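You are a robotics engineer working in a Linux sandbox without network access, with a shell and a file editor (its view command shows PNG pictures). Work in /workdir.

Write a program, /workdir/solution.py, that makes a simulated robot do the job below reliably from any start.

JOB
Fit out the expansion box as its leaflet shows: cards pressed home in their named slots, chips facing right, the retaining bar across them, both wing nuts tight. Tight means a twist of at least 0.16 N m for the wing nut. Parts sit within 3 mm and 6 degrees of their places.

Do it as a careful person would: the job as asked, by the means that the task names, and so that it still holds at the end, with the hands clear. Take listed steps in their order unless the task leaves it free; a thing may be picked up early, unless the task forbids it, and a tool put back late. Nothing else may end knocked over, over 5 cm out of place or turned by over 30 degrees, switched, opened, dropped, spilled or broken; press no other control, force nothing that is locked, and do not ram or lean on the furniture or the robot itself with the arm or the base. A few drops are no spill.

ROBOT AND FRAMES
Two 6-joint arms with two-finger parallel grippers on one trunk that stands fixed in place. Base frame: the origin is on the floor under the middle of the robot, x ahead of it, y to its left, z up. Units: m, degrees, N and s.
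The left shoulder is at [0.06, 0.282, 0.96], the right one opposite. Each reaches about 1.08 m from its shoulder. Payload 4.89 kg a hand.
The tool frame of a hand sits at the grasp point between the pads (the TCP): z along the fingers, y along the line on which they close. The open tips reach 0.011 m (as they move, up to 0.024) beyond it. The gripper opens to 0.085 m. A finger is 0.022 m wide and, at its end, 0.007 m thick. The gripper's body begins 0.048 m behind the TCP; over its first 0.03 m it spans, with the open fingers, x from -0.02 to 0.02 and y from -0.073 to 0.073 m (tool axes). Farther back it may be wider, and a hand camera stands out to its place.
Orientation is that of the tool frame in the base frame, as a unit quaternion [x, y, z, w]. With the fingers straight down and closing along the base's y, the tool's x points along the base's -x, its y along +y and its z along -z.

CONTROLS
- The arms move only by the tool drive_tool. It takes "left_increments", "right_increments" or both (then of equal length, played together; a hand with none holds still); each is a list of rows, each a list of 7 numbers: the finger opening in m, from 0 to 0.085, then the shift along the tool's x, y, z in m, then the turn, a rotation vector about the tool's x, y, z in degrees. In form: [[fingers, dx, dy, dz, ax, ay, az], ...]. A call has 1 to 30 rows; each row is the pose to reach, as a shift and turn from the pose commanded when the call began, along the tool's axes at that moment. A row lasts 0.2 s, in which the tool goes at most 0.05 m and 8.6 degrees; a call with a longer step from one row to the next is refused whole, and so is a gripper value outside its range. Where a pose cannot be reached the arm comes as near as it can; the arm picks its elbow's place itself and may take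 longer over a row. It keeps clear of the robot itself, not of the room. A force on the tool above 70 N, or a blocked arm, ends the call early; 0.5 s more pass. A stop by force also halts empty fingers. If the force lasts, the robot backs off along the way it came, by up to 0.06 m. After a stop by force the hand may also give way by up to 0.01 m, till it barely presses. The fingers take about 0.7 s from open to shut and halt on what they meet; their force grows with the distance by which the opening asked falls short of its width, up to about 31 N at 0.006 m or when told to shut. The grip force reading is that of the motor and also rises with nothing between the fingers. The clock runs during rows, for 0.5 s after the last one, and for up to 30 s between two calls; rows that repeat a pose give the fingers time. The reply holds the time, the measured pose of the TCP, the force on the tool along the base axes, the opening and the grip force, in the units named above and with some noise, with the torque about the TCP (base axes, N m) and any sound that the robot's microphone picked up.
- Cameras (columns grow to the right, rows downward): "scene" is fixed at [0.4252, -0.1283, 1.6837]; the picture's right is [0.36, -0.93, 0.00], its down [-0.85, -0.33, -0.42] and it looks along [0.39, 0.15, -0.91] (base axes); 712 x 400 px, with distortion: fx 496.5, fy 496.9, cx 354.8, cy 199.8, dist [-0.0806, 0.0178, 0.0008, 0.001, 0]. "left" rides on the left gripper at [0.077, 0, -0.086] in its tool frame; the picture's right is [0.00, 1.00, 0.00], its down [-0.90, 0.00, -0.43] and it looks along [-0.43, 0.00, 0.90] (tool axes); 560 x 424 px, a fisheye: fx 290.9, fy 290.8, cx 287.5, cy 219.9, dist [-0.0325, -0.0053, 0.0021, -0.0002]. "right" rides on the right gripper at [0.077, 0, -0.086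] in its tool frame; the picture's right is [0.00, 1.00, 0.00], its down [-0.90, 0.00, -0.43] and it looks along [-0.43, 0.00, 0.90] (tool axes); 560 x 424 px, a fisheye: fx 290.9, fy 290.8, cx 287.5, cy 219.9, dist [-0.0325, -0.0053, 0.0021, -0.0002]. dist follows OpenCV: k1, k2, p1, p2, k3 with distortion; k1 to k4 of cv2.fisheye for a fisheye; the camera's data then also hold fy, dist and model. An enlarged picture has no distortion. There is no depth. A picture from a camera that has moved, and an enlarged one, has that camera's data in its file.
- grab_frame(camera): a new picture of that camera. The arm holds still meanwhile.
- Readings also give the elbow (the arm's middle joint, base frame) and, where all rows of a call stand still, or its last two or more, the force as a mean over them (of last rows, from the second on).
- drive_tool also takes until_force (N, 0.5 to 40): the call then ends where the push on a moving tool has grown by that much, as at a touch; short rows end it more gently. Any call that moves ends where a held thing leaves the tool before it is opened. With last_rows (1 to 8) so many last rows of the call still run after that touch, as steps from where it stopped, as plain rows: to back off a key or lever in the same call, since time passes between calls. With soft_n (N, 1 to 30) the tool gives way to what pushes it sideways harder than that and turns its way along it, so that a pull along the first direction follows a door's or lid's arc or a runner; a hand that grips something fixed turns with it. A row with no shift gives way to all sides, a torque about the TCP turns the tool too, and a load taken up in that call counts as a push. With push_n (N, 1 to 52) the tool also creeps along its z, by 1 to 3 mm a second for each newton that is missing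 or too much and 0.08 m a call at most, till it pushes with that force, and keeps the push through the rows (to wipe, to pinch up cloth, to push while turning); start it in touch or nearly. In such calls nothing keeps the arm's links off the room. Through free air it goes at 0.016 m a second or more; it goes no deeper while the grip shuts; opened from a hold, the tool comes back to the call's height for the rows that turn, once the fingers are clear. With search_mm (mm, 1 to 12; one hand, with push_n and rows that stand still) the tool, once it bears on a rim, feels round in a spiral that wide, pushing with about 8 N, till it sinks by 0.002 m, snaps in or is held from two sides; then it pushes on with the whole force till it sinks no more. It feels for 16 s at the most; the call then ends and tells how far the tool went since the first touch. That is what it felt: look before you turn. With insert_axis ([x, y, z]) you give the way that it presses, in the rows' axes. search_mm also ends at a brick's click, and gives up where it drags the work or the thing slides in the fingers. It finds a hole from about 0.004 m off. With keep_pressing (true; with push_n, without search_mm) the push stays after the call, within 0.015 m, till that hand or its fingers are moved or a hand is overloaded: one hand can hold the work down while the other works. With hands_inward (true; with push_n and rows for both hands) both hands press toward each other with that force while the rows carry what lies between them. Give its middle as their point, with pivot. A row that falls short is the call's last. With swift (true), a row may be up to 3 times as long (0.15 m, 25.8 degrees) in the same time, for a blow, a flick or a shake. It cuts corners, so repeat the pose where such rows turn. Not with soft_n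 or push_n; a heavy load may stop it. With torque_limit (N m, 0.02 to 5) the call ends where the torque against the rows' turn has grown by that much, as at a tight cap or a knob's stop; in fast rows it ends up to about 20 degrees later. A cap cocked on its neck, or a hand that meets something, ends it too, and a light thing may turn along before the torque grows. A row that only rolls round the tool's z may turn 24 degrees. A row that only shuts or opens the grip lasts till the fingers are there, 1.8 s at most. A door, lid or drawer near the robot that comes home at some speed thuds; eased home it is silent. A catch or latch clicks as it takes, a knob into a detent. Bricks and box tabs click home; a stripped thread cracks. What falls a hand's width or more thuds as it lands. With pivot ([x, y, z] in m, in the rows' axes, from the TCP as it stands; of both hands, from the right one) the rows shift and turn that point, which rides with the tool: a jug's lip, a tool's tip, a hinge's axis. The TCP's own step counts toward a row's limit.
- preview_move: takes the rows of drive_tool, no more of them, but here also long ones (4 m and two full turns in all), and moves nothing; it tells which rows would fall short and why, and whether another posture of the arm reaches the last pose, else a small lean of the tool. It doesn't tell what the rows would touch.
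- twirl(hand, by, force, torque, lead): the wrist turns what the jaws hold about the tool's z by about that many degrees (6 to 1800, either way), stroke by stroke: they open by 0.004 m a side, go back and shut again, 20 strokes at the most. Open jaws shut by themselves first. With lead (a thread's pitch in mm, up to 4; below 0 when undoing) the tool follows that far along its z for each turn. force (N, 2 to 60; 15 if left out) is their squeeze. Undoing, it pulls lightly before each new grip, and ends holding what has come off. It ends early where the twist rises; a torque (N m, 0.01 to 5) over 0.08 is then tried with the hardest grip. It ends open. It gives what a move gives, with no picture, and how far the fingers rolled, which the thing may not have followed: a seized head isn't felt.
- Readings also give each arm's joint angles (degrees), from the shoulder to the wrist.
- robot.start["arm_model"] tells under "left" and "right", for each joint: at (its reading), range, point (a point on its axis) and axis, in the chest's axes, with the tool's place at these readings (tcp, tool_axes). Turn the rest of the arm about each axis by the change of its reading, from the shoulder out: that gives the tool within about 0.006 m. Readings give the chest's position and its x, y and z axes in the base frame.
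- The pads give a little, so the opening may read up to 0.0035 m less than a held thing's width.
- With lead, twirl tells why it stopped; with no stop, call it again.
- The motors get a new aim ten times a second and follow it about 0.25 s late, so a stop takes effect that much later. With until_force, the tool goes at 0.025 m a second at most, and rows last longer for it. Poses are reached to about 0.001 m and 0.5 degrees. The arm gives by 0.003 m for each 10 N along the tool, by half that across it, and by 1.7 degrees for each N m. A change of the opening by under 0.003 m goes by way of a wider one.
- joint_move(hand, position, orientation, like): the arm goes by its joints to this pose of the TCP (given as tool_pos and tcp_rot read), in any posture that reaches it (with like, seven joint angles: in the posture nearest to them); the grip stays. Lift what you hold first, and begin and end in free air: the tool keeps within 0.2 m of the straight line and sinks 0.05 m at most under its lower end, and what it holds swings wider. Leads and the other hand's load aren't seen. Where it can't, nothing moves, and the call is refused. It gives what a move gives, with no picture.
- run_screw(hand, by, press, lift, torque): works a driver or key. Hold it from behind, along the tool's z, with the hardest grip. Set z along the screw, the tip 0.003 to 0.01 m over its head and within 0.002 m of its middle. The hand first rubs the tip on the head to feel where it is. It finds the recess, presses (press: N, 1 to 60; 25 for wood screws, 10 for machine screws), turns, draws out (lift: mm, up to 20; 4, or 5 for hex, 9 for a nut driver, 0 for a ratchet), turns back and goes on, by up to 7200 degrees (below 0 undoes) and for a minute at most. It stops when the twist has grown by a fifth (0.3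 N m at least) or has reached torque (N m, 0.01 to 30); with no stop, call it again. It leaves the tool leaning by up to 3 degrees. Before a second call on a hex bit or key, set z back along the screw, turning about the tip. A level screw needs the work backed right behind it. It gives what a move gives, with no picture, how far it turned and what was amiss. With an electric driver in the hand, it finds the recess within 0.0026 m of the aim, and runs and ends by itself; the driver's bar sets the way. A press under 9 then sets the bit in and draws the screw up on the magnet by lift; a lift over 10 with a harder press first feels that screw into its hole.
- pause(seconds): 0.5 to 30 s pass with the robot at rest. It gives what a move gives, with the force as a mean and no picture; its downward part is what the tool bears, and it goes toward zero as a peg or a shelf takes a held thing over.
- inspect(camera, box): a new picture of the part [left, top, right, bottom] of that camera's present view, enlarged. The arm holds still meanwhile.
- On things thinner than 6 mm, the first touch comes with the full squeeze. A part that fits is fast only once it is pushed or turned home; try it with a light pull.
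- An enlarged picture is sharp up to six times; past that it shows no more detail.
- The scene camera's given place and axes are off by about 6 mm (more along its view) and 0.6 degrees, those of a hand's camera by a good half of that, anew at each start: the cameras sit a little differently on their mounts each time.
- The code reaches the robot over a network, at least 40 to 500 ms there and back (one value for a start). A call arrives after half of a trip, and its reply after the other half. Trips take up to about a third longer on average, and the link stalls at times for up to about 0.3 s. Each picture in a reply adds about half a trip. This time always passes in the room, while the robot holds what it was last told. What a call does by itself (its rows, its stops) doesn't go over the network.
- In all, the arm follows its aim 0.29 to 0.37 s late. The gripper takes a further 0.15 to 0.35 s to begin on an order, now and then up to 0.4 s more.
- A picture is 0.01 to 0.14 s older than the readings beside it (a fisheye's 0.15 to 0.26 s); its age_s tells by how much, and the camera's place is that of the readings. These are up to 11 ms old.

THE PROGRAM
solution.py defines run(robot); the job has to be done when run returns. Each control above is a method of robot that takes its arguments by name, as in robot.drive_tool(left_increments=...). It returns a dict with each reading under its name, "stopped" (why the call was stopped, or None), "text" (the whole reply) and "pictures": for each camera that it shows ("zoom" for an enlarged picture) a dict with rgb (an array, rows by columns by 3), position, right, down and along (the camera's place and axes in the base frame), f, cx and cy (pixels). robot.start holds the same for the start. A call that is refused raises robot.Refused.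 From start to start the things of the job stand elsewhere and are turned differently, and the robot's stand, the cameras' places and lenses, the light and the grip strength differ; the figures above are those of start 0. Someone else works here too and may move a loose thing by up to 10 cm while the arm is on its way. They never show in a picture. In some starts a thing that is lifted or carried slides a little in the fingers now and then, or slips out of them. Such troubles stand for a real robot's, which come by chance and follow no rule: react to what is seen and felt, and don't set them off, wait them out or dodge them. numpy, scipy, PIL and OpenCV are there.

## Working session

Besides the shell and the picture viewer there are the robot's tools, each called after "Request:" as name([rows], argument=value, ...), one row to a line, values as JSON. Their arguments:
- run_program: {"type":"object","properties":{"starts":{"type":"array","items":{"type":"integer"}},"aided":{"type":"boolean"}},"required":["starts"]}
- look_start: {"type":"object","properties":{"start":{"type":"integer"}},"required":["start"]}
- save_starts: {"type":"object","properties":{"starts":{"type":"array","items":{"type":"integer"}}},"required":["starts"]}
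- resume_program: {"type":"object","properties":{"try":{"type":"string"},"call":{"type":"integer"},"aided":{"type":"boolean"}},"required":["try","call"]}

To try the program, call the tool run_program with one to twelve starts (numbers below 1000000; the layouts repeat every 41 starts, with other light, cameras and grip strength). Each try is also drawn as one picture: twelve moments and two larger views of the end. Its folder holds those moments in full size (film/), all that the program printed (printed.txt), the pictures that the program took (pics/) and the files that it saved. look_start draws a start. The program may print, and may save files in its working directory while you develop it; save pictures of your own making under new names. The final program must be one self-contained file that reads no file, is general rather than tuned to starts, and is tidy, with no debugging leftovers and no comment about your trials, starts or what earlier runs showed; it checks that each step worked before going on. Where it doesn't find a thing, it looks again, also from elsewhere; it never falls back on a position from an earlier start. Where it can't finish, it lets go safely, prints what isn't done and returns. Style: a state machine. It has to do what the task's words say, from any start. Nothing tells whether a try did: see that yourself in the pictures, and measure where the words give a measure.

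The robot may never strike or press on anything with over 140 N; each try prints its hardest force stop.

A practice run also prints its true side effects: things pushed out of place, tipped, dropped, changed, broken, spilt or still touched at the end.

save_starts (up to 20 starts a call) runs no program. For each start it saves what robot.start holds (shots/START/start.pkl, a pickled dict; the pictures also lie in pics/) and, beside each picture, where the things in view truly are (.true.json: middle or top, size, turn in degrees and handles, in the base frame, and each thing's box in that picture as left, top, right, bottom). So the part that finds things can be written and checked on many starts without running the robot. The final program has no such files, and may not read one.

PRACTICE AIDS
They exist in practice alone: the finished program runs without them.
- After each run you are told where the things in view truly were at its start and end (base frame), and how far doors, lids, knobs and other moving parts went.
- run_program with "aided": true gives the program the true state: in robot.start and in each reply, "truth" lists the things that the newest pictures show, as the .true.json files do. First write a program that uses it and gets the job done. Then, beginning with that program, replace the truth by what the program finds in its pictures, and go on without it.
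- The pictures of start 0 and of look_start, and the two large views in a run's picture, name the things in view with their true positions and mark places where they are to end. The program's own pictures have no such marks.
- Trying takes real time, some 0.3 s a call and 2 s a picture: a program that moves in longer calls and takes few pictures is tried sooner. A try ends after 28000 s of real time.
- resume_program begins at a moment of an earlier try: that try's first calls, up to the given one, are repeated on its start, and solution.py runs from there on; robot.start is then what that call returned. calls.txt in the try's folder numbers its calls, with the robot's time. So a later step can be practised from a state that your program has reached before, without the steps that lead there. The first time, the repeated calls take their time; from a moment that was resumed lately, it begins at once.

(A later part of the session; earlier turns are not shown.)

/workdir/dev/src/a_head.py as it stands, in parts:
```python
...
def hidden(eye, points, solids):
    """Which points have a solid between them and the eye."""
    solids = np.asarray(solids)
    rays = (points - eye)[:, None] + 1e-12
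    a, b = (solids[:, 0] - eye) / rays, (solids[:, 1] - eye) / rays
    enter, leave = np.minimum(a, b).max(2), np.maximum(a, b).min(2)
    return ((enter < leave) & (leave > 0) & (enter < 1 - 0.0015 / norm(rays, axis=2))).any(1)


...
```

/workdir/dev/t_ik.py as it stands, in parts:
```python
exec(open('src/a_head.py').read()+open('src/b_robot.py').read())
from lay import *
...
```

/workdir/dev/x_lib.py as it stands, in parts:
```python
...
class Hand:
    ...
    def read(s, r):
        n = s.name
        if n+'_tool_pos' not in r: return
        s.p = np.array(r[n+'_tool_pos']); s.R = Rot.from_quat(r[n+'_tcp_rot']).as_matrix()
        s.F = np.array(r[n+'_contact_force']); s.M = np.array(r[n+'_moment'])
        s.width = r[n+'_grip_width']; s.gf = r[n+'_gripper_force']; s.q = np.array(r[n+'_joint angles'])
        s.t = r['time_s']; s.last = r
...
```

```bash
cd /workdir/dev; cat src/c_parts.py src/d_arm.py
```

```text
# ------------------------------------------------------------------------------------ the parts
# Box: origin on the table under the tub's middle, slots along x, labels on the -y side.
# Card: origin on top of the handle, chips toward +x. Bar: origin on its top, length along x.
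# Nut: origin under the hub, wings along x.

TABLE_HEIGHT = 0.74          # a first guess; it is measured on the box
# Colours are shares of red, green and blue, less a third each, with the box's cream as white.
COLOURS = {"memory": (-0.115, 0.125, -0.01), "video": (-0.145, -0.04, 0.185), "sound": (0.24, -0.12, -0.12),
           "disk": (0.15, 0.065, -0.215), "printer": (-0.03, -0.13, 0.16)}    # in the order of slots and steps
STEEL, WOOD = (-0.022, -0.002, 0.024), (0.07, 0.007, -0.077)
SLOT_X = {name: 0.036 * (index - 2) for index, name in enumerate(COLOURS)}
POST_X = (-0.104, 0.104)
RIM, GUIDE_TOP, STUD_TOP = 0.062, 0.066, 0.119
LABEL_Y = (-0.07854, -0.06466)
CARD_HOME, CARD_IN_HOLDER, CARD_HEIGHT, BOARD_HEIGHT = 0.104, 0.091, 0.086, 0.077
BAR_HOME, BAR_ON_REST, BAR_THICKNESS = 0.113, 0.023, 0.008
HUB_HEIGHT, HUB_WIDTH, WING_HEIGHT, WING_SPAN = 0.009, 0.013, 0.017, 0.033

BOX_SOLIDS = np.array(
    [block(0.115, (-0.08, -0.06), (0, RIM)), block(0.115, (0.06, 0.0628), (0, RIM))]
    + [block((s * 0.112, s * 0.115), 0.06, (0, RIM)) for s in (1, -1)]
    + [block((x - r, x + r), r, (0, top)) for x in POST_X
       for r, top in ((0.0055, 0.103), (0.003, STUD_TOP))]
    + [block((x - 0.005, x + 0.005), (s * 0.051, s * 0.06), (0, GUIDE_TOP))
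       for x in SLOT_X.values() for s in (1, -1)])
CARD_SOLIDS = np.array([block(0.006, 0.027, (-0.016, 0)), block(0.0008, 0.055, (-BOARD_HEIGHT, -0.008)),
                        block(0.0008, (-0.038, 0.018), (-CARD_HEIGHT, -BOARD_HEIGHT))])
BAR_SOLIDS = np.array([block(0.114, 0.01, (-BAR_THICKNESS, 0))])
NUT_SOLIDS = np.array([block(0.0045, 0.0045, (0, HUB_HEIGHT))]
                      + [block((s * 0.009, s * 0.015), 0.0015, (0.006, 0.015)) for s in (1, -1)])


@dataclass(eq=False)
class Model:
    """What a camera is to see of a thing."""
    solids: np.ndarray
    edges: np.ndarray
    spots: np.ndarray


BOX = Model(
    BOX_SOLIDS,
    np.concatenate([prism(rectangle((x - 0.01644, x + 0.01644), LABEL_Y), RIM) for x in SLOT_X.values()]
                   + [prism(outline, z, spacing=0.006) for outline, z in (
                       (rectangle(0.1149, (-0.08, 0.0628)), RIM), (rectangle(0.112, 0.06), RIM),
                       (rectangle(0.0921, 0.0361), 0.0117))]),
    np.concatenate([patch(COLOURS[name], x + np.linspace(-0.013, 0.013, 3), (-0.076, -0.067), RIM)
                    for name, x in SLOT_X.items()]))

LEANS = (0, 5, -5, 10, -10, 15, -15, 20, -20, 25, -25, 30, -30)


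@dataclass
class Grasp:
    tool: np.ndarray        # the tool's pose in the part's frame
    width: float            # of the part between the pads
    opening: float          # of the fingers as they come and go
    cost: float


def tip_grasp(point, yaw, lean, width, opening, cost=0.0):
    """A grasp that sets the finger tips at a point; with a lean, their lower corners."""
    across = np.clip(lean / 15, -1, 1) * 0.008
    tool = tool_pose(point, yaw, lean, tip_depth(width)) @ pose((-across, 0, 0))
    return Grasp(tool, width, opening, cost + abs(lean) / 40)


CARD_GRASPS = [Grasp(tool_pose((0, 0, -0.008), yaw, lean, depth), 0.012, 0.022, cost + abs(lean) / 40)
               for depth, cost in ((0.004, 0), (0.01, 0.2), (0.016, 0.5)) for yaw in (90, -90) for lean in LEANS]
BAR_GRASPS = [tip_grasp((x, 0, -0.009), yaw, lean, 0.02, 0.036, abs(x) * 5)
              for x in (0, 0.04, -0.04) for yaw in (0, 180) for lean in LEANS]
NUT_GRASPS = [tip_grasp((0, 0, 0.0025), yaw, lean, width, width + 0.013, cost)
              for yaws, width, cost in (((90, -90), WING_SPAN, 0), ((0, 180), HUB_WIDTH, 0.3))
              for yaw in yaws for lean in LEANS + (35, -35)]


@dataclass(eq=False)
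class Shape:
    """What all parts of a kind share."""
    solids: np.ndarray
    grasps: list
    rest: float             # height of the origin over the table where the part is laid out
    lift: float             # how far it must rise there to be free
    entry: float            # how far over its place it first meets the box
    turns: tuple            # the yaws in which it fits its place
    sweep: tuple = (0,)     # yaws that it passes through while it is set in


CARD = Shape(CARD_SOLIDS, CARD_GRASPS, CARD_IN_HOLDER, 0.092, GUIDE_TOP + BOARD_HEIGHT - CARD_HOME, (0,))
BAR = Shape(BAR_SOLIDS, BAR_GRASPS, BAR_ON_REST, 0.03, STUD_TOP + BAR_THICKNESS - BAR_HOME, (0, 180))
NUT = Shape(NUT_SOLIDS, NUT_GRASPS, 0.0, 0.03, STUD_TOP - BAR_HOME, tuple(range(0, 360, 15)), (0, -45, -90))


@dataclass(eq=False)
class Part:
    name: str
    shape: Shape
    seat: np.ndarray            # its place, in the box's frame
    colour: tuple = None
    pose: np.ndarray = None     # where it was last seen
    seated: bool = False
    done: bool = False


def parts_in_order():
    return ([Part(f"{name} card", CARD, pose((SLOT_X[name], 0, CARD_HOME)), colour)
             for name, colour in COLOURS.items()]
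            + [Part("retaining bar", BAR, pose((0, 0, BAR_HOME)))]
            + [Part(f"{side} wing nut", NUT, pose((x, 0, BAR_HOME)))
               for side, x in zip(("left", "right"), POST_X)])


# ------------------------------------------------------------------------------- arm and camera

class Trouble(Exception):
    """A step did not work out; the state machine looks again and repeats it."""


class Slipped(Trouble):
    """What the hand held has left it."""


class Arm:
    """One arm with its gripper and camera. aim is the pose last commanded, tool the one measured."""

    def __init__(self, robot, name):
        self.robot, self.name, self.side = robot, name, SIDES[name]
        self.shoulder = SHOULDER * (1, -self.side, 1)
        self.lens = robot.start["pictures"][name]
        self.mount, self.balance, self.calibrated = CAMERA_MOUNT, np.float32([0.9, 0.96, 1.16]), False
        self.heard = ""
        self.note(robot.start)
        self.aim, self.opening = self.tool, min(self.width, WIDE_OPEN)
        self.load = None        # the part in the fingers
        self.held = None        # its pose in the tool's frame

    def note(self, reply):
        self.tool = pose(reply[f"{self.name}_tool_pos"])
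        self.tool[:3, :3] = Rotation.from_quat(reply[f"{self.name}_tcp_rot"]).as_matrix()
        self.width = reply[f"{self.name}_grip_width"]
        self.force = np.array(reply.get(f"{self.name}_mean force", reply[f"{self.name}_contact_force"]))
        self.moment = np.array(reply[f"{self.name}_moment"])
        self.heard += " ".join(line for line in reply["text"].splitlines() if line.startswith("heard"))

    def posture(self, tool):
        return posture(self.side, tool)

    def drive(self, tools, **options):
        """Runs through poses, one to a row. Returns whether a touch or a twist ended it early."""
        while tools:
            steps = [inv(self.aim) @ tool for tool in tools[:30]]
            steps = list(itertools.takewhile(lambda step: norm(turn_of(step)) < 170, steps))
            rows = [[float(v) for v in (self.opening, *step[:3, 3], *turn_of(step))] for step in steps]
            reply = self.robot.drive_tool(**{f"{self.name}_increments": rows}, **options)
            self.note(reply)
            self.aim, tools = tools[len(rows) - 1], tools[len(rows):]
            miss = inv(self.aim) @ self.tool
            short = norm(miss[:3, 3]) > 0.004 + 0.0008 * norm(self.force) or norm(turn_of(miss)) > 2.5
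            if short and not reply["stopped"]:
                print("   # short", miss[:3, 3], turn_of(miss), len(rows), len(tools), reply[f"{self.name}_joint angles"], rows[-1])
            if reply["stopped"] or short:
                self.aim = self.tool
            if self.load and self.width < 0.003:
                raise Slipped(f"the {self.load.name} slipped out of the {self.name} hand")
            if reply["stopped"] and options:
                return True
            if reply["stopped"] or short:
                raise Trouble(f"the {self.name} arm: {reply['stopped'] or 'a move fell short'}")
        return False

    def move(self, *goals, step=0.04, rest=2, **options):
        """Goes straight from pose to pose, then stands still for some rows."""
        tools = [self.aim]
        for goal in goals:
            start = tools[-1]
            change = inv(start) @ goal
            count = int(np.ceil(max(norm(change[:3, 3]) / step, norm(turn_of(change)) / 8) - 1e-6))
            tools += [between(start, goal, (k + 1) / count) for k in range(count)]
        return self.drive(tools[1:] + [goals[-1]] * rest, **options)

    def shift(self, shift, **options):
        return self.move(shifted(self.aim, shift), **options)

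    def feel(self, shift, force=4.0, step=0.004):
        """Moves by a shift unless something bars the way; a passing jolt does not count."""
        goal = shifted(self.aim, shift)
        for _ in range(5):
            before = self.tool[:3, 3]
            if not self.move(goal, step=step, rest=0, until_force=force):
                return True
            print("   # jolt", round((self.tool[:3, 3] - before) @ shift / norm(shift) * 1000, 1), "of", round(norm(shift) * 1000, 1), self.force)
            if (self.tool[:3, 3] - before) @ shift < 0.001 * norm(shift):
                break
        return False

    def roll(self, angle, goal=None, **options):
        """Turns about the tool's z, by any angle, and ends at a goal close to that if there is one."""
        angles = np.linspace(0, angle, int(abs(angle) / 18) + 2)[1:]
        tools = [self.aim @ level((0, 0, 0), part) for part in angles]
        if goal is not None:
            tools += [between(tools[-1], goal, 0.5), goal]
        return self.drive(tools, **options)

    def settle(self, goal, point):
        """Brings the measured pose to a goal, judged at a point of the tool's frame."""
        for _ in range(4):
            error = put(goal, point) - put(self.tool, point)
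            twist = turn_of(goal @ inv(self.tool))
            if norm(error[:2]) < 0.0004 and abs(error[2]) < 0.001 and norm(twist) < 0.5:
                return
            self.move(shifted(turned(self.aim, put(self.aim, point), 0.8 * twist), 0.8 * error), rest=1)

    def grip(self, opening):
        self.opening = opening
        self.drive([self.aim])

    def wait(self, seconds=0.5):
        self.note(self.robot.pause(seconds=seconds))

    def whole_view(self):
        return View(self, self.robot.grab_frame(camera=self.name)["pictures"][self.name])

    def view(self, points, margin=0.01):
        """An enlarged picture that takes in the points."""
        local = put(inv(self.tool @ self.mount), points)
        pixels = project(self.lens, local)
        size = np.array(self.lens["rgb"].shape[1::-1])
        half = np.ptp(pixels, axis=0).max() / 2 + margin * self.lens["f"] / norm(local, axis=1).min()
        half = np.clip(half, 40, 190)
        middle = np.clip((pixels.min(0) + pixels.max(0)) / 2, half, size - half)
        box = [int(v) for v in (*(middle - half), *(middle + half))]
        return View(self, self.robot.inspect(camera=self.name, box=box)["pictures"]["zoom"])
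```

```bash
cd /workdir/dev; cat src/e_vision.py; cat off.py v2.py v3.py
```

```text
# ------------------------------------------------------------------------------------- pictures

def fisheye_radius(lens, angle):
    return angle * (1 + sum(k * angle ** (2 * i + 2) for i, k in enumerate(lens["dist"])))


def project(lens, points):
    """Pixel places of points given in a camera's frame."""
    if lens.get("model") == "fisheye":
        radius = np.maximum(np.hypot(points[..., :1], points[..., 1:2]), 1e-9)
        flat = points[..., :2] * fisheye_radius(lens, np.arctan2(radius, points[..., 2:])) / radius
    else:
        flat = points[..., :2] / np.maximum(points[..., 2:], 1e-6)
    return flat * np.float32([lens["f"], lens.get("fy", lens["f"])]) + np.float32([lens["cx"], lens["cy"]]) - 0.5


def likeness(tints, colour, palest=0.7):
    """From 0 to 1: how well tints match a colour, which may be somewhat paler or deeper."""
    colour = np.float32(colour)
    depth = np.clip((tints * colour).sum(-1) / (colour * colour).sum(-1), palest, 1.4)
    return np.exp(-((tints - depth[..., None] * colour) ** 2).sum(-1) / 0.05 ** 2)


class View:
    """A picture from a hand's camera, with the pose of that hand."""

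    def __init__(self, arm, picture):
        self.arm, self.lens = arm, picture
        self.image = cv2.GaussianBlur(picture["rgb"].astype(np.float32) * arm.balance, (0, 0), 0.7)
        self.size = np.array(self.image.shape[1::-1])
        axes = np.array([picture["right"], picture["down"], picture["along"]]).T
        self.tool = pose(arm.tool[:3, 3])
        self.tool[:3, :3] = Rotation.from_matrix(axes @ CAMERA_MOUNT[:3, :3].T).as_matrix()
        self.hand = (self.tool, hand_solids(arm.width))

    @property
    def camera(self):
        return self.tool @ self.arm.mount

    @property
    def eye(self):
        return self.camera[:3, 3]

    @cached_property
    def tints(self):
        return (self.image + 3) / (self.image + 3).sum(2, keepdims=True) - np.float32(1 / 3)

    @cached_property
    def faintest(self):
        """The least rise in level from pixel to pixel that stands out of the grain."""
        return max(1.2, 2.2 * np.median(norm(np.diff(self.image, axis=0), axis=2)))

    @cached_property
    def edge_gaps(self):
        """For each of eight directions, how far every pixel is from an edge that runs that way."""
        smooth = cv2.GaussianBlur(self.image, (0, 0), 0.8)
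        dx, dy = (cv2.Sobel(smooth, cv2.CV_32F, *order) for order in ((1, 0), (0, 1)))
        edges = cv2.Canny(dx.astype(np.int16), dy.astype(np.int16), 5 * self.faintest, 9 * self.faintest,
                          L2gradient=True) > 0
        runs = np.arctan2((2 * dx * dy).sum(2), (dx * dx - dy * dy).sum(2)) * 4 / np.pi + 4
        return np.stack([cv2.distanceTransform(np.uint8(~(edges & ((runs - k + 0.9) % 8 < 1.8))), cv2.DIST_L2, 3)
                         for k in range(8)])

    def pixels(self, points):
        return project(self.lens, put(inv(self.camera), points))

    def rays(self, pixels):
        """Directions in which pixels look."""
        lens = self.lens
        flat = (pixels + 0.5 - (lens["cx"], lens["cy"])) / (lens["f"], lens.get("fy", lens["f"]))
        radius = np.maximum(norm(flat, axis=1, keepdims=True), 1e-9)
        angle = np.arctan(radius)
        if lens.get("model") == "fisheye":
            angles = np.linspace(0, 1.5, 200)
            angle = np.interp(radius, fisheye_radius(lens, angles), angles)
        return np.c_[flat / radius * np.sin(angle), np.cos(angle)] @ self.camera[:3, :3].T

    def at_height(self, pixels, height):
        rays = self.rays(pixels)
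        return self.eye + rays * (height - self.eye[2]) / np.minimum(rays[:, 2:], -1e-3)

    def colours(self, pixels):
        """The picture at an array of pixel places with two leading axes."""
        return cv2.remap(self.image, pixels.astype(np.float32), None, cv2.INTER_LINEAR,
                         borderMode=cv2.BORDER_REPLICATE)

    def index(self, pixels):
        """Rows and columns of the nearest pixels."""
        return tuple(np.clip(pixels[..., k] + 0.5, 0, self.size[k] - 1).astype(np.int32) for k in (1, 0))

    def inside(self, pixels):
        return ((pixels > 3) & (pixels < self.size - 4)).all(-1)

    def shows(self, points, blockers=()):
        seen = self.inside(self.pixels(points))
        for frame, solids in [self.hand, *blockers]:
            local = inv(frame)
            seen &= ~hidden(put(local, self.eye), put(local, points), solids)
        return seen


# --------------------------------------------------------------------------------- fitting models

def misfit(view, edges, spots, places, tolerance):
    """For each of many poses, from 0 to 1: how far the picture is from showing the edges and colours."""
    local = (inv(view.camera) @ places).astype(np.float32)
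    turns, shifts = local[:, :3, :3].transpose(0, 2, 1), local[:, None, :3, 3]
    costs = []
    if len(edges):
        edges = edges.astype(np.float32)
        points = edges[:, 0] @ turns + shifts
        pixels = project(view.lens, points)
        run = project(view.lens, points + 0.001 * edges[:, 1] @ turns) - pixels
        ways = np.round(np.arctan2(run[..., 1], run[..., 0]) * 8 / np.pi).astype(np.int32) % 8
        eyes = -(turns @ local[:, :3, 3:])[..., 0]
        facing = np.maximum(*(eyes @ edges[:, k].T - (edges[:, 0] * edges[:, k]).sum(1) for k in (2, 3))) > 0
        limit = np.maximum(tolerance * view.lens["f"] / norm(shifts, axis=2), 2)
        gaps = np.minimum(view.edge_gaps[(ways, *view.index(pixels))] / limit, 1)
        costs.append((np.where(view.inside(pixels), gaps, 0.7) * facing).sum(1) / np.maximum(facing.sum(1), 1))
    if len(spots):
        pixels = project(view.lens, spots[:, 0].astype(np.float32) @ turns + shifts)
        match = likeness(view.tints[view.index(pixels)], spots[:, 1], 0.5)
        costs.append(1 - (match * view.inside(pixels)).mean(1))
    return np.mean(costs, axis=0) if costs else np.ones(len(places))


def scatter(places, spread, count, generator):
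    """So many poses near the given ones. A spread is three shifts and three turns, in the pose's frame."""
    offsets = generator.uniform(-1, 1, (count, 6)) * spread
    steps = np.tile(np.eye(4), (count, 1, 1))
    steps[:, :3, :3] = Rotation.from_rotvec(offsets[:, 3:], degrees=True).as_matrix()
    steps[:, :3, 3] = offsets[:, :3]
    return places[np.arange(count) % len(places)] @ steps


def narrow_down(sights, spots, places, spread, tolerance, rounds=3):
    """Keeps the poses that fit best and tries new ones ever closer to them. A sight is a view and
    the edges to look for in it. Returns the poses, best first, and their misfits."""
    generator = np.random.default_rng(0)
    for step in range(rounds + 1):
        costs = np.mean([misfit(view, edges[::len(edges) // 110 + 1], spots, places, tolerance)
                         for view, edges in sights], axis=0)
        best = np.argsort(costs)[:30]
        if step == rounds:
            return places[best], costs[best]
        places = np.concatenate([places[best], scatter(places[best], spread, 1200, generator)])
        spread, tolerance = np.multiply(spread, 0.5), max(0.6 * tolerance, 0.001)


def visible(view, model, place, blockers):
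    """The model's edge samples that a view should show."""
    edges = model.edges
    sight = put(inv(place), view.eye) - edges[:, 0]
    sight /= norm(sight, axis=1, keepdims=True)
    facing = (edges[:, 2:] * sight[:, None]).sum(2).max(1) > 0.02
    across = np.abs((edges[:, 1] * sight).sum(1)) < 0.97
    return edges[facing & across & view.shows(put(place, edges[:, 0]), [(place, model.solids), *blockers])]


def find_edges(view, edges, place, reach):
    """Looks across each edge sample for the edge in the picture. Returns a function that gives, for
    any pose, how far the samples that found one are from it, in metres."""
    points = put(place, edges[:, 0])
    pixels = view.pixels(points)
    run = view.pixels(put(place, edges[:, 0] + 1e-4 * edges[:, 1])) - pixels
    run /= norm(run, axis=1, keepdims=True)
    across = run[:, ::-1] * (1, -1)
    scale = np.median(norm(points - view.eye, axis=1)) / view.lens["f"]
    reach = max(reach / scale, 1.5)
    steps = np.arange(-int(2 * reach) - 4, int(2 * reach) + 5) / 2
    lines = pixels[:, None] + steps[:, None] * across[:, None]
    profiles = np.mean([view.colours(lines + k * run[:, None]) for k in (-2, -1, 0, 1, 2)], axis=0)
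    rise = norm(profiles[:, 4:] - profiles[:, :-4], axis=2) / 2
    before, here, after, steps = rise[:, :-2], rise[:, 1:-1], rise[:, 2:], steps[3:-3]
    peaks = (here >= before) & (here > after) & (here > view.faintest)
    choice = (peaks * np.sqrt(here) * np.exp(-(steps / reach) ** 2)).argmax(1)
    rows = np.flatnonzero(peaks.any(1))
    before, here, after = (a[rows, choice[rows]] for a in (before, here, after))
    offsets = steps[choice[rows]] + 0.25 * (before - after) / (before - 2 * here + after)
    found = (pixels[rows] * across[rows]).sum(1) + offsets
    return lambda at: ((view.pixels(put(at, edges[rows, 0])) * across[rows]).sum(1) - found) * scale


def adjust(errors, start, spread, width):
    """Least squares for offsets that are expected within a spread; errors over the width count little."""
    spread = np.asarray(spread, float)
    shares = np.divide(start, spread, out=np.zeros(len(spread)), where=spread > 0)
    for _ in range(4):
        now = errors(shares * spread)
        slopes = np.array([errors((shares + 1e-3 * unit) * spread) - now for unit in np.eye(len(spread))]) / 1e-3
        weighted = slopes / (1 + (now / width) ** 2) * 8 / max(len(now), 1) / 0.0002 ** 2
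        shares -= np.linalg.solve(weighted @ slopes.T + np.eye(len(spread)), weighted @ now + shares)
    return shares * spread


def locate(views, model, guess, spread, blockers=()):
    """The pose near a guess in which a model fits the views, and the share of its edges that they bear out."""
    def sights(place):
        found = [(view, visible(view, model, place, blockers)) for view in views]
        return [(view, edges) for view, edges in found if len(edges) > 10]

    def moved(offsets):
        return guess @ pose(offsets[:3], offsets[3:])

    if not sights(guess):
        return guess, 0.0
    places = scatter(guess[None], spread, 2500, np.random.default_rng(0))
    tolerance = max(max(spread[:3]) / 3, 0.0015)
    best = narrow_down(sights(guess), model.spots, places, np.multiply(spread, 0.25), tolerance)[0][0]
    offsets = np.r_[(inv(guess) @ best)[:3, 3], turn_of(inv(guess) @ best)]
    for reach in (0.0014, 0.0009, 0.0007):
        seen = sights(moved(offsets))
        if not seen:
            return guess, 0.0
        gauges = [find_edges(view, edges, moved(offsets), reach) for view, edges in seen]
        offsets = adjust(lambda o: np.concatenate([gauge(moved(o)) for gauge in gauges]), offsets, spread, reach / 3)
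    borne_out = sum((np.abs(gauge(moved(offsets))) < 0.0005).sum() for gauge in gauges)
    return moved(offsets), borne_out / sum(len(edges) for _, edges in seen)


def calibrate_camera(views, guess, blockers):
    """Finds how a hand's camera really sits, from views of the box. Returns the box's pose and how
    far the edges still are from their places."""
    arm = views[0].arm
    fits = [(view, *locate([view], BOX, guess, (0.012, 0.012, 0.012, 1, 1, 3), blockers)) for view in views]
    fits = [(view, place) for view, place, share in fits if share > 0.4]
    if len(fits) < 4:
        raise Trouble(f"the {arm.name} camera does not see the box well enough")

    def errors(offsets):
        arm.mount = CAMERA_MOUNT @ pose(offsets[6:9], offsets[9:])
        return np.concatenate([gauge(guess @ level(offsets[:3], offsets[5])) for gauge in gauges])

    offsets, spread = np.zeros(12), (0.05, 0.05, 0.05, 0, 0, 10, 0.02, 0.02, 0.02, 3, 3, 3)
    for width in (0.01, 0.0004, 0.0002):
        gauges = [find_edges(view, visible(view, BOX, place, blockers), place, 0.0008) for view, place in fits]
        offsets = adjust(errors, offsets, spread, width)
        left, box = np.median(np.abs(errors(offsets))), guess @ level(offsets[:3], offsets[5])
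        fits = [(view, box) for view, _ in fits]
    return box, left
"offline harness: load the sources, make Views out of logs"
import glob,os,pickle,types,time,sys
SRC=['a_head.py','b_robot.py','c_parts.py','d_arm.py']+sorted(os.path.basename(p) for p in glob.glob('/workdir/dev/src/[ef]_*.py'))+['g_job.py']
for n in SRC: exec(compile(open('/workdir/dev/src/'+n).read(),n,'exec'))
from PIL import Image, ImageDraw
from geo import stack
np.set_printoptions(precision=4,suppress=True,linewidth=170)
class FArm:
    def __init__(s,name): s.name=name; s.mount=CAMERA_MOUNT; s.balance=np.float32([0.9, 0.96, 1.16])
def load(run):
    L=pickle.load(open(f'/workdir/runs/{run}/log.pkl','rb')); return L,{n:FArm(n) for n in SIDES}
def mk(e,arms):
    a=arms[e['hand']]; a.tool=e['tool']; a.width=e['width']; v=View(a,e['pic']); v.e=e; return v
def tr(e,name): return [t for t in e['truth'] if t['name']==name]
def tbox(L,e=None):
    for x in ([e] if e else [])+L:
        t=tr(x,'expansion box')
        if t: return level((*t[0]['centre'][:2],.74),t[0]['yaw'])@pose((0,.0085,0))
def tpose(t,shape):
    c=np.array(t['centre'],float); return level(c+UP*{CARD:.043,BAR:.004,NUT:-.0083}[shape],t['yaw'])
def draw(v,pts,scale=1,label='',col='magenta',im=None):
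    if im is None:
        im=Image.fromarray(np.clip(v.image,0,255).astype(np.uint8)); im=im.resize((int(im.width*scale),int(im.height*scale)),Image.LANCZOS)
    d=ImageDraw.Draw(im)
    if len(pts):
        for u in (v.pixels(pts)+.5)*scale: d.rectangle([u[0]-.6,u[1]-.6,u[0]+.4,u[1]+.4],fill=col)
    d.text((3,3),label,fill='cyan'); return im
RUNS=sorted(os.path.basename(os.path.dirname(p)) for p in glob.glob('/workdir/runs/02[45]_*/log.pkl'))
from off import *
CAL={}
for run in RUNS:
    L,arms=load(run); B=tbox(L)
    for hand in SIDES:
        vs=[mk(e,arms) for e in L if e['tag']=='cal' and e['hand']==hand]
        if not vs: continue
        t=time.time(); g=B@level((.003,-.002,.002),1)
        box,left=calibrate_camera(vs,g,[]); m=inv(CAMERA_MOUNT)@arms[hand].mount; d=inv(B)@box
        sh=[round(locate([v],BOX,box,(.003,.003,0,0,0,1))[1],2) for v in vs[:6]]
        print(run,hand[0],(d[:3,3]*1000).round(2),turn_of(d)[2].round(2),'m',(m[:3,3]*1000).round(1),turn_of(m).round(2),round(left*1000,3),np.array(sh),round(vs[0].faintest,1),round(time.time()-t,1))
        CAL[run,hand]=(arms[hand].mount,box)
pickle.dump(CAL,open('cal.pkl','wb'))
from off import *
L,arms=load(RUNS[0]); B=tbox(L); ims=[]
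for e in [e for e in L if e['tag']=='cal'][:6]:
    v=mk(e,arms); t=time.time(); T,s=locate([v],BOX,B@level((.003,-.002,.002),1),(0.012, 0.012, 0.012, 1, 1, 3)); d=inv(B)@T
    print(d[:3,3]*1000,turn_of(d),s,v.faintest,time.time()-t)
    ims.append(draw(v,put(T,visible(v,BOX,T,[])[:,0]),.75))
stack(ims,3,'../view/a.png')
```

```bash
cd /workdir/dev; cat src/g_job.py; cat src/z_truth.py
```

```text
# -------------------------------------------------------------------------------------- the job

LEAST_SLACK = 0.008
TIGHT = 0.24            # N m, measured at rest; the job asks for 0.16
STRADDLE = 0.015        # opening with which the pads clear the hub and push the wings
AROUND = 0.044          # opening with which they pass round the wings
STROKE = 104.0          # how far the wrist turns to each side of its middle
WING_PLAY = 28.0        # how far the wings lag behind the fingers that push them
TRIES = 8


class Job:
    """The state machine. Each state is a method that returns the next one, or None at the end."""

    def __init__(self, robot):
        self.arms = [Arm(robot, name) for name in SIDES]
        self.arm = self.arms[0]         # the one at work; the other is parked
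        self.parts = parts_in_order()
        self.part = self.parts[0]
        self.box = None
        self.tall = np.zeros((0, 3))    # points on the leaflet and on other tall things
        self.grasp = None
        self.tries = 0

    def run(self):
        state = self.start
        while state:
            try:
                state = state()
            except Trouble as trouble:
                print(trouble)
                state = self.recover

    # -- what stands where

    @property
    def table(self):
        return TABLE_HEIGHT if self.box is None else self.box[2, 3]

    def other(self, arm):
        return self.arms[arm is self.arms[0]]

    def standing(self, but=None):
        """Pose and solids of the box and of the parts that lie somewhere."""
        things = [] if self.box is None else [(self.box, BOX_SOLIDS)]
        for part in self.parts:
            place = self.box @ part.seat if part.seated else part.pose
            if place is not None and part is not but and all(arm.load is not part for arm in self.arms):
                things.append((place, part.shape.solids))
        return things

    def obstacles(self, but=None):
        return np.concatenate([put(place, shell(solids)) for place, solids in self.standing(but)])

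    # -- getting about

    def raised(self, tool, opening, cargo=()):
        """The pose, lifted until hand and cargo (points in the tool's frame) pass over everything low."""
        body = np.vstack([corners(hand_solids(opening)), *cargo])
        top = max([put(place, corners(solids))[:, 2].max() for place, solids in self.standing()],
                  default=self.table + 0.3)
        return shifted(tool, UP * max(0, top + 0.012 - put(tool, body)[:, 2].min()))

    def drawn_in(self, arm, tool, slack=0.03, room=0.035, cargo=()):
        """The pose, drawn toward the shoulder until the arm reaches it and is clear of tall things."""
        inward = direction(heading(arm.shoulder - tool[:3, 3]))
        for _ in range(50):
            free = clearance(arm.side, tool, arm.opening, self.tall)
            if len(cargo):
                free = min(free, distance(put(inv(tool), self.tall), [(cargo.min(0), cargo.max(0))]))
            if arm.posture(tool).slack >= slack and free >= room or norm((tool[:3, 3] - arm.shoulder)[:2]) < 0.36:
                break
            tool = shifted(tool, 0.008 * inward)
        return tool

    def travel(self, arm, goal, opening=None):
        """Up, across and down to a pose; the wrist turns the way that keeps it within its range."""
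        cargo = put(arm.held, corners(arm.load.shape.solids)) if arm.load else np.zeros((0, 3))
        wide = max(arm.width, opening or 0)
        start, end = self.raised(arm.aim, wide, cargo), self.raised(goal, wide, cargo)
        before, after = arm.posture(start), arm.posture(end)
        yaw = (after.swing - after.roll) - (before.swing - before.roll)
        unwound = turned(end, end[:3, 3], -yaw * UP)
        way = []
        for share in np.linspace(0, 1, int(max(norm(end[:3, 3] - start[:3, 3]) / 0.035, abs(yaw) / 7.5)) + 2):
            tool = between(start, unwound, share)
            tool = self.raised(turned(tool, tool[:3, 3], share * yaw * UP), wide, cargo)
            way.append(self.drawn_in(arm, tool, cargo=cargo))
        start, end = (self.drawn_in(arm, tool, LEAST_SLACK / 2, 0) for tool in (start, end))
        if opening is not None:
            if norm(start - arm.aim) > 0.005:
                arm.move(start, rest=0)
            arm.opening = opening
        arm.move(start, *way, end, goal)

    def park(self, arm):
        place = tool_pose(arm.shoulder + (0.44, 0, 0.16), 0)
        if norm(place - arm.aim) > 0.02:
            self.travel(arm, place, WIDE_OPEN)

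    def use(self, arm):
        if arm is not self.arm:
            self.park(self.arm)
            self.arm = arm
        return arm

    def nearest_arm(self, point):
        return min(self.arms, key=lambda arm: norm(point - arm.shoulder) - 0.12 * (arm is self.arm))

    def look_at(self, arm, point, away, turn=0.0, lean=0.0, aside=0.0):
        """Aims a hand's camera at a point from so far away, as nearly as reach and room allow."""
        yaw = heading(point - arm.shoulder) + turn
        back = np.radians(lean + 18)
        eye = point + away * (np.cos(back) * UP - np.sin(back) * direction(yaw)) + aside * direction(yaw + 90)
        tool = tool_pose(eye, yaw, lean) @ pose(-CAMERA_MOUNT[:3, 3])
        self.travel(arm, self.drawn_in(arm, self.raised(tool, WIDE_OPEN)), None if arm.load else WIDE_OPEN)

    # -- choosing grasps

    def ease(self, arm, tools, opening, low):
        """From 0 to 1: how well an arm stands at all these poses; None if it cannot."""
        postures = [arm.posture(tool) for tool in tools]
        slack, roll = min(p.slack for p in postures), max(abs(p.roll) for p in postures)
        if slack < LEAST_SLACK or roll > ROLL_RANGE or any(p.cramped for p in postures):
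            return None
        room = min(clearance(arm.side, tool, opening, self.tall) for tool in tools)
        gap = min(clearance(arm.side, tool, opening, low) for tool in tools)
        if room < 0.012 or gap < 0.0005:
            return None
        return min(slack / 0.04, 1) * 0.6 + min(room / 0.05, 1) * 0.4 + min(gap / 0.004, 1) * 0.2 - roll / 1000

    def pick_ease(self, arm, grasp, low):
        tool = self.part.pose @ grasp.tool
        return self.ease(arm, [tool, shifted(tool, UP * self.part.shape.lift)], grasp.opening, low)

    def best_seat(self, arm, held, width, low):
        """(ease, pose) of the best way to set in the part as it is held, or None."""
        shape, options = self.part.shape, []
        cargo = put(held, corners(shape.solids))
        for yaw in shape.turns:
            seat = self.box @ self.part.seat @ level((0, 0, 0), yaw)
            tools = [seat @ level(UP * (0.004 if shape is BAR else shape.entry if shape is NUT else 0), turn)
                     @ inv(held) for turn in shape.sweep]
            rolls = [arm.posture(tool).roll for tool in tools]
            ease = self.ease(arm, [*tools, self.raised(tools[0], width, cargo)], width + 0.006, low)
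            if ease is not None and np.ptp(rolls) < 180:
                options.append((ease, seat))
        return max(options, key=lambda option: option[0], default=None)

    def choose_grasp(self):
        """The arm and grasp that serve best at both ends; else the best for taking the part up."""
        low, best = self.obstacles(but=self.part), (-np.inf, None, None)
        for grasp in sorted(self.part.shape.grasps, key=lambda g: g.cost):
            for arm in self.arms:
                cost = grasp.cost + 0.15 * (arm is not self.arm)
                if 1.2 - cost <= best[0]:
                    continue
                ease = self.pick_ease(arm, grasp, low)
                if ease is None or ease - cost <= best[0]:
                    continue
                seat = self.best_seat(arm, inv(grasp.tool), grasp.width, low)
                score = (min(ease, seat[0]) if seat else ease - 3) - cost
                if score > best[0]:
                    best = (score, arm, grasp)
        if best[1] is None:
            raise Trouble(f"no hand can grasp the {self.part.name}")
        return best[1:]

    # -- states

    def start(self):
        for arm in self.arms:
            self.park(arm)
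        return self.find_box

    def next_part(self):
        self.part.done, self.tries = True, 0
        self.part = next((part for part in self.parts if not part.done), None)
        return self.find_part if self.part else self.finish

    def take(self, arm, grasp):
        """Closes in on the part, looks at it once more and grips it."""
        part = self.part
        self.travel(arm, shifted(part.pose @ grasp.tool, UP * 0.04), grasp.opening)
        seen = self.measure(arm, part, part.pose)
        if seen is None or norm((seen - part.pose)[:3, 3]) > 0.012:
            raise Trouble(f"the {part.name} is not where it was")
        part.pose = seen
        over = shifted(part.pose @ grasp.tool, UP * 0.025)
        arm.move(over, rest=1)
        arm.settle(over, UP * tip_depth(grasp.opening))
        if not arm.feel(-UP * 0.025):
            raise Trouble(f"the fingers met something on the way to the {part.name}")
        arm.grip(0)
        if abs(arm.width - grasp.width) > 0.003:
            arm.grip(grasp.opening)
            raise Trouble(f"the fingers did not close on the {part.name}")
        arm.load, arm.held, self.grasp = part, inv(arm.tool) @ part.pose, grasp

    def pick(self):
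        arm, grasp = self.choose_grasp()
        self.use(arm)
        if not arm.calibrated:
            self.calibrate(arm)
        self.take(arm, grasp)
        arm.shift(UP * 0.024, step=0.008, rest=0)
        arm.shift(UP * (self.part.shape.lift - 0.024), step=0.025)
        self.measure_held(arm)
        return self.carry

    def hand_over(self):
        """The other hand takes the card by its side, so that this one can take a new grip."""
        arm, card = self.arm, self.part
        helper = self.other(arm)
        toward = -45 * helper.side
        places = [level((0.63, 0.1 * arm.side, 1.12), toward + turn) for turn in (90, -90)]
        self.travel(arm, min((place @ inv(arm.held) for place in places), key=lambda t: abs(arm.posture(t).roll)))
        self.measure_held(arm)
        card.pose = arm.tool @ arm.held
        edge = -np.sign(card.pose[:3, 1] @ direction(toward))
        vice = card.pose @ tool_pose((0, 0.055 * edge, -0.05), -90 * edge, 90, 0.004)
        self.travel(helper, vice @ pose((0, 0, -0.1)), 0.035)
        if not helper.feel(vice[:3, 2] * 0.1, step=0.005):
            raise Trouble(f"the {helper.name} hand met something on the way to the {card.name}")
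        helper.grip(0)
        helper.load, helper.held = card, inv(helper.tool) @ card.pose
        self.let_go(arm)
        return self.take_back

    def take_back(self):
        arm, card = self.arm, self.part
        helper, low = self.other(arm), self.obstacles()
        seats = [(self.best_seat(arm, inv(grasp.tool), grasp.width, low), grasp) for grasp in card.shape.grasps]
        options = [(seat[0] - grasp.cost, grasp) for seat, grasp in seats if seat]
        if not options:
            raise Trouble(f"the {arm.name} hand does not reach the slot of the {card.name}")
        self.take(arm, max(options, key=lambda option: option[0])[1])
        helper.load = None
        helper.grip(0.035)
        helper.move(helper.aim @ pose((0, 0, -0.1)), step=0.02, rest=0)
        self.park(helper)
        self.measure_held(arm)
        return self.carry

    def carry(self):
        """Brings the part to just over its place, measuring both the box and the part as it is held."""
        arm, part = self.arm, self.part
        option = self.best_seat(arm, arm.held, arm.width, self.obstacles())
        if option is None:
            return self.hand_over
        seat = inv(self.box) @ option[1]
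        cargo = put(arm.held, corners(part.shape.solids))
        over = shifted(self.box @ seat @ inv(arm.held), UP * (part.shape.entry + 0.02))
        self.travel(arm, self.raised(over, arm.width, cargo))
        self.measure_box(arm)
        for _ in range(4):
            planned = arm.held
            self.measure_held(arm)
            tool = shifted(self.box @ seat @ inv(arm.held), UP * (part.shape.entry + 0.005))
            nose = put(arm.held, UP * part.shape.solids[:, 0, 2].min())
            if norm(put(tool, nose) - put(arm.tool, nose)) < 0.002 and self.same_hold(planned, arm.held):
                break
            arm.move(shifted(tool, UP * (arm.aim[2, 3] - tool[2, 3])), tool, step=0.015, rest=1)
            arm.settle(tool, nose)
        return {CARD: self.press_card, BAR: self.lower_bar, NUT: self.start_nut}[part.shape]

    def same_hold(self, first, second):
        points = corners(self.part.shape.solids)
        return np.abs(put(first, points) - put(second, points)).max() < 0.0007

    def height_left(self):
        """How far the held part still is above its place."""
        return (self.arm.tool @ self.arm.held - self.box @ self.part.seat)[2, 3]

    def let_go(self, arm, extra=0.008):
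        arm.load, place = None, arm.tool @ arm.held
        arm.grip(arm.width + extra)
        arm.shift(UP * 0.04, step=0.015)
        return place

    def press_card(self):
        arm, card = self.arm, self.part
        arm.heard = ""
        arm.feel(UP * (0.013 - self.height_left()), force=10)
        if self.height_left() > 0.03:
            raise Trouble(f"the {card.name} missed its guides")
        arm.shift(-UP * (self.height_left() + 0.012), step=0.003, rest=1, until_force=12)
        if self.height_left() > 0.005 and not arm.heard:
            raise Trouble(f"the {card.name} does not go home")
        card.pose = self.let_go(arm)
        return self.check_seat

    def lower_bar(self):
        arm, bar = self.arm, self.part
        arm.feel(UP * (0.001 - self.height_left()), step=0.003)
        self.measure_held(arm)
        ends = put(arm.tool @ arm.held, [(x, 0, 0) for x in POST_X])[:, 2] - self.table - BAR_HOME
        if ends.max() > 0.008:
            raise Trouble("the bar missed a stud")
        bar.pose = self.let_go(arm)
        return self.check_seat

    def check_seat(self):
        part = self.part
        seen = self.measure(self.arm, part, part.pose)
        if seen is not None:
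            part.pose = seen
        if seen is None or norm((seen - self.box @ part.seat)[:3, 3]) > 0.002:
            raise Trouble(f"the {part.name} does not sit in its place")
        part.seated = True
        return self.next_part

    def start_nut(self):
        """Turns the nut onto its thread, and makes sure with a light pull before letting go."""
        arm, nut = self.arm, self.part
        arm.shift(-UP * 0.012, step=0.002, rest=0, until_force=2.5)
        arm.shift(-UP * 0.0012, rest=1)
        stud = put(self.box, nut.seat[:3, 3])
        arm.move(*(turned(arm.aim, stud, UP * yaw) for yaw in np.linspace(0, NUT.sweep[-1], 13)[1:]))
        arm.shift(UP * 0.004, step=0.002, rest=3)
        if arm.force[2] > -1.5:
            raise Trouble(f"the {nut.name} did not take its thread")
        arm.shift(-UP * 0.003, rest=1)
        nut.pose = self.let_go(arm)
        nut.seated = True
        return self.run_nut_down

    def spinner(self, arm, point):
        """(ease, pose) of the tool on the stud, its wrist unturned, leaning only if reach asks for it."""
        low, options = np.zeros((0, 3)), []
        for lean in (0, 3, 6, 9):
            tool = tool_pose(point + UP * 0.015 * np.radians(lean), heading(point - arm.shoulder), lean,
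                             tip_depth(STRADDLE))
            for middle in (0, 45, -45):
                mid = tool @ level((0, 0, 0), middle - arm.posture(tool).roll)
                tools = [shifted(mid, UP * 0.02) @ level((0, 0, 0), roll) for roll in np.linspace(-STROKE, STROKE, 7)]
                ease = self.ease(arm, tools, AROUND, low)
                if ease is not None:
                    options.append((ease - lean / 30, arm, mid))
        return options

    def run_nut_down(self):
        """Pushes the wings round, half a turn at a stroke, until the nut bears and then is tight."""
        nut = self.part
        point = put(self.box, nut.seat[:3, 3]) + UP * 0.003
        options = [option for arm in self.arms for option in self.spinner(arm, point)]
        if not options:
            raise Trouble(f"no hand reaches the {nut.name}")
        _, arm, _ = max(options, key=lambda option: option[0] + 0.15 * (option[1] is self.arm))
        self.use(arm)
        if not arm.calibrated:
            self.calibrate(arm)
        self.look_at(arm, point, 0.18)
        self.measure_box(arm)
        seen = self.measure(arm, nut, nut.pose)
        point = put(self.box, nut.seat[:3, 3]) + UP * 0.003
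        if seen is None or norm((seen[:3, 3] - point)[:2]) > 0.002:
            nut.seated = False
            raise Trouble(f"the {nut.name} is not on its stud")
        nut.pose = seen
        middle = max(self.spinner(arm, point), key=lambda option: option[0])[2]
        wings = heading(middle[:3, 0]) - heading(seen[:3, 0])
        roll = (wings + STROKE) % 180 - STROKE
        target = middle @ level((0, 0, 0), roll)
        self.travel(arm, shifted(target, UP * 0.03), AROUND)
        arm.settle(shifted(target, UP * 0.03), UP * tip_depth(STRADDLE))
        if not arm.feel(-UP * 0.03):
            raise Trouble(f"the fingers met the {nut.name}")
        for _ in range(20):
            arm.grip(STRADDLE)
            if arm.width > STRADDLE + 0.004:
                raise Trouble(f"the fingers are askew on the {nut.name}")
            tight = arm.roll(STROKE - roll, torque_limit=0.12) and self.tighten(arm)
            arm.grip(AROUND)
            if tight:
                arm.shift(UP * 0.04)
                return self.next_part
            reached = turn_of(inv(middle) @ arm.aim)[2]
            roll = (reached - WING_PLAY + STROKE + 2) % 180 - STROKE - 2
            arm.roll(roll - reached, middle @ level((0, 0, 0), roll))
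            nut.pose = level(nut.pose[:3, 3], heading(arm.aim[:3, 0]))
        raise Trouble(f"the {nut.name} does not come tight")

    def twist(self, arm):
        """The twist that the fingers put on the nut, once it has come to rest."""
        readings = []
        for seconds in (1.5, 0.5, 0.5, 0.5, 0.5):
            arm.wait(seconds)
            readings.append(-arm.moment @ arm.tool[:3, 2])
        return np.mean(readings)

    def tighten(self, arm):
        """Turns on in small steps while the nut bears. Returns whether it is tight."""
        for attempt in range(12):
            twist = self.twist(arm)
            if twist >= TIGHT:
                print(f"the {self.part.name} is tight at {twist:.2f} N m")
                return True
            step = np.clip((TIGHT - twist) * 80, 4, 12)
            if twist < 0.05 and attempt > 2 or arm.posture(arm.aim).roll + step > ROLL_RANGE:
                break
            arm.drive([arm.aim @ level((0, 0, 0), step * share) for share in (0.25, 0.5, 0.75, 1)])
        return False

    def recover(self):
        self.tries += 1
        if self.tries > TRIES or self.part is None:
            return self.finish
        arm = self.arm
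        if arm.load and arm.width < 0.003:
            arm.load.pose, arm.load = arm.tool @ arm.held, None
        if self.box is None:
            return self.find_box
        if arm.load:
            return self.carry
        if self.other(arm).load:
            return self.take_back
        return self.run_nut_down if self.part.seated else self.find_part

    def finish(self):
        for arm in self.arms:
            self.park(arm)
        left = [part.name for part in self.parts if not part.done]
        print("not done: " + ", ".join(left) if left else "the expansion box is fitted out")


def run(robot):
    Job(robot).run()


# ================= dev: truth in place of vision
import pickle, traceback, time
np.set_printoptions(precision=4, suppress=True, linewidth=170)
TURN=False; LOG=[]; TR={}; CLOCK=[0,0]
class Spy:
    def __init__(s,r): s.r=r; s.start=r.start; s.Refused=r.Refused; s.take(r.start)
    def take(s,rep):
        CLOCK[0]=rep.get('time_s',CLOCK[0])
        if rep.get('truth') is not None:
            TR['now']=rep['truth']
            for t in rep['truth']:
                if t['name']=='wing nut': continue
                old=TR.get(t['name']); TR[t['name']]=t
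            n=[t for t in rep['truth'] if t['name']=='wing nut']
            TR['nuts']=n
        if rep.get('stopped') and 'as much as was asked' not in rep['stopped'] and 'amount asked' not in rep['stopped']: print('   #',CLOCK,'stopped:',rep['stopped'])
        for l in rep['text'].splitlines():
            if 'short by' in l or 'out of reach' in l: print('   #',CLOCK,l,rep['left_joint angles'],rep['right_joint angles'])
            if l.startswith('heard') and l.strip() not in('heard: snap','heard: pop'): print('   #',CLOCK,l)
    def __getattr__(s,n):
        def f(**k):
            CLOCK[1]+=1; rep=getattr(s.r,n)(**k); s.take(rep); return rep
        return f
def tpose(t,shape):
    c=np.array(t['centre'],float)
    z={CARD:t['foot_top_z'][1],BAR:c[2]+.004,NUT:t['foot_top_z'][0]}[shape]
    if shape is CARD: z=c[2]+.043
    return level((c[0],c[1],z),t['yaw'])
def tbox():
    t=TR['expansion box']; return level((*t['centre'][:2],.74),t['yaw'])@pose((0,.0085,0))
def tpart(part,near=None):
    if part.shape is NUT:
        ts=TR['nuts']
        if near is None: ts=[t for t in ts if t['centre'][2]<.85]
        else: ts=sorted(ts,key=lambda t:norm(t['centre']-near[:3,3]))
        return ts[0] if ts else None
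    return TR.get(part.name)
def alike(T,guess,shape):
    if shape is CARD: return T
    return min((T,T@level((0,0,0),180)),key=lambda x:norm(x-guess))
def keep(view,tag,job):
    LOG.append(dict(tag=tag,part=job.part.name,hand=view.arm.name,pic={k:v for k,v in view.lens.items()},tool=view.arm.tool,width=view.arm.width,truth=TR['now'],clock=list(CLOCK),held=view.arm.held if view.arm.load else None))
class TJob(Job):
    def start(self):
        self.hands=(self.arms[0].tool[:3,3]+self.arms[1].tool[:3,3])/2
        return Job.start(self)
    def find_box(self):
        target=min((.75*direction(h)+UP*.8 for h in (0,-45,45)),key=lambda p:norm(p-self.hands))
        arm=self.use(self.nearest_arm(target)); self.look_at(arm,target,.5,0,10); keep(arm.whole_view(),'search',self)
        c=tbox()[:3,3]
        for aside in (-.07,0,.07):
            self.look_at(arm,c+UP*.12+.1*direction(heading(c)),.55,0,30,aside); keep(arm.whole_view(),'tall',self)
        self.box=tbox(); t=TR.get('expansion box leaflet')
        if not t: t=dict(centre=put(level(c,round(heading(c)/45)*45),(.17,0,0)),yaw=round(heading(c)/45)*45-90)
        if t:
            g=np.stack(np.meshgrid(np.linspace(-.21,.21,15),np.linspace(0,1,10)),-1).reshape(-1,2)
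            self.tall=put(level((*t['centre'][:2],.74),t['yaw']),np.c_[g[:,0],-.0525+.1*g[:,1],.298*g[:,1]])
        
        self.calibrate(arm)
        for t in (.3,-.3):
            p=c+t*direction(heading(c)+90); arm=self.use(self.nearest_arm(p)); self.look_at(arm,p,.4); keep(arm.whole_view(),'area',self)
        return self.find_part
    def calibrate(self,arm):
        for away,turn,lean in ((.26,0,0),(.25,70,0),(.27,45,25),(.27,-45,25),(.25,-70,0),(.2,0,-12)):
            self.look_at(arm,put(self.box,(0,0,RIM)),away,turn,lean); keep(arm.view(put(self.box,corners(BOX_SOLIDS[:2]))),'cal',self)
        arm.calibrated=True
    def find_part(self):
        p=self.part
        for q in self.parts:
            if not q.seated and q.shape is not NUT and q.name in TR and q is not p: q.pose=tpose(TR[q.name],q.shape)
        guess=p.pose[:3,3] if p.pose is not None else np.array(tpart(p)['centre']) if tpart(p) else put(self.box,(0,0,0))+direction(heading(self.box[:3,3])+90)*.3
        guess=np.array([guess[0],guess[1],.76])
        arm=self.use(self.nearest_arm(guess))
        if self.tries or p.shape is NUT:
            self.look_at(arm,guess,.35); keep(arm.view([guess],.2),'find',self)
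        t=tpart(p)
        
        if t is None or t['tilt']>8:
            print('GIVE UP',t); c=np.array(t['centre']) if t else guess
            self.look_at(arm,c,.25); keep(arm.view([c],.07),'lying',self); return self.next_part
        p.pose=tpose(t,p.shape)
        if not arm.calibrated: self.calibrate(arm)
        if p.shape is CARD:
            for side in (1,-1):
                self.look_at(arm,put(p.pose,(.055*side,0,0)),.2); keep(arm.view(put(p.pose,corners(CARD_SOLIDS))),'face',self)
        else:
            self.look_at(arm,p.pose[:3,3],.25); keep(arm.view(put(p.pose,corners(p.shape.solids)),.02),'near',self)
        return self.pick
    def run_nut_down(self):
        if not TURN: return self.next_part
        return Job.run_nut_down(self)
    def measure(self,arm,part,guess):
        keep(arm.view(put(guess,corners(part.shape.solids))),'part',self); t=tpart(part,guess)
        if t is None: return None
        T=alike(tpose(t,part.shape),guess,part.shape)
        if norm((T-guess)[:3,3])>.003 or t['tilt']>3: print('   # moved',CLOCK,part.name,(T-guess)[:3,3],heading(T[:3,0])-heading(guess[:3,0]),t['tilt'])
        return T
    def measure_box(self,arm):
        keep(arm.view(put(self.box,corners(BOX_SOLIDS[:2]))),'box',self); b=tbox()
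        if norm(b-self.box)>.002: print('   # box moved',b[:3,3]-self.box[:3,3])
        self.box=b
    def measure_held(self,arm):
        part=arm.load; guess=arm.tool@arm.held
        keep(arm.view(put(guess,corners(part.shape.solids))),'held',self); t=tpart(part,guess)
        d=np.array(t['centre'])-put(guess,(part.shape.solids[:,0].min(0)+part.shape.solids[:,1].max(0))/2)
        if norm(d)>.002 or t['tilt']>2: print('   # slid',CLOCK,part.name,arm.tool[:3,:3].T@d*1000,t['tilt'])
        if norm(d)>.0012: arm.held=inv(arm.tool)@shifted(guess,d)
        n=inv(self.grasp.tool); h=n.copy(); h[[0,2],3]=arm.held[[0,2],3]; arm.held=h
def run(robot):
    job=TJob(Spy(robot)); state=job.start
    try:
        while state:
            if state.__name__ in('hand_over','finish'): print(CLOCK,state.__name__,job.part and job.part.name,job.arm.name)
            try: state=state()
            except Trouble as t: print('TROUBLE',CLOCK,t); state=job.recover
    except Exception: traceback.print_exc(file=__import__('sys').stdout)
    finally: pickle.dump(LOG,open('log.pkl','wb'))
```

```bash
cd /workdir/dev; python3 - <<'E'
import re
p='src/a_head.py'; s=open(p).read()
s=s.replace('''    return ((enter < leave) & (leave > 0) & (enter < 1 - 0.0015 / norm(rays, axis=2))).any(1)''','''    return ((enter < leave) & (enter > 0) & (enter < 1 - 0.0015 / norm(rays, axis=2))).any(1)''')
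open(p,'w').write(s)
E
python3 v3.py
```

```text
[-1.578  -3.9586  6.4995] [-0.1093  0.1639  0.3644] 0.9308641975308642 2.7705953 0.43971872329711914
[ 2.751  -3.1346  6.6015] [-0.2313  0.0448  0.3499] 0.9326683291770573 2.8405755 0.3860483169555664
[ 1.4534 -6.4585  4.5164] [-0.1827  0.1718  0.4358] 0.9832869080779945 2.870934 0.36260199546813965
[-4.5876 -1.6896  4.0306] [0.3546 0.4926 0.4034] 0.7395577395577395 2.1137023 0.3126990795135498
[-3.5492  0.3399  6.8822] [0.0761 0.0334 0.37  ] 0.9181585677749361 2.1700044 0.3085954189300537
[-0.3387 -2.6397  7.1729] [-0.1152  0.1413  0.3473] 0.9012875536480687 2.3344247 0.2976350784301758
```

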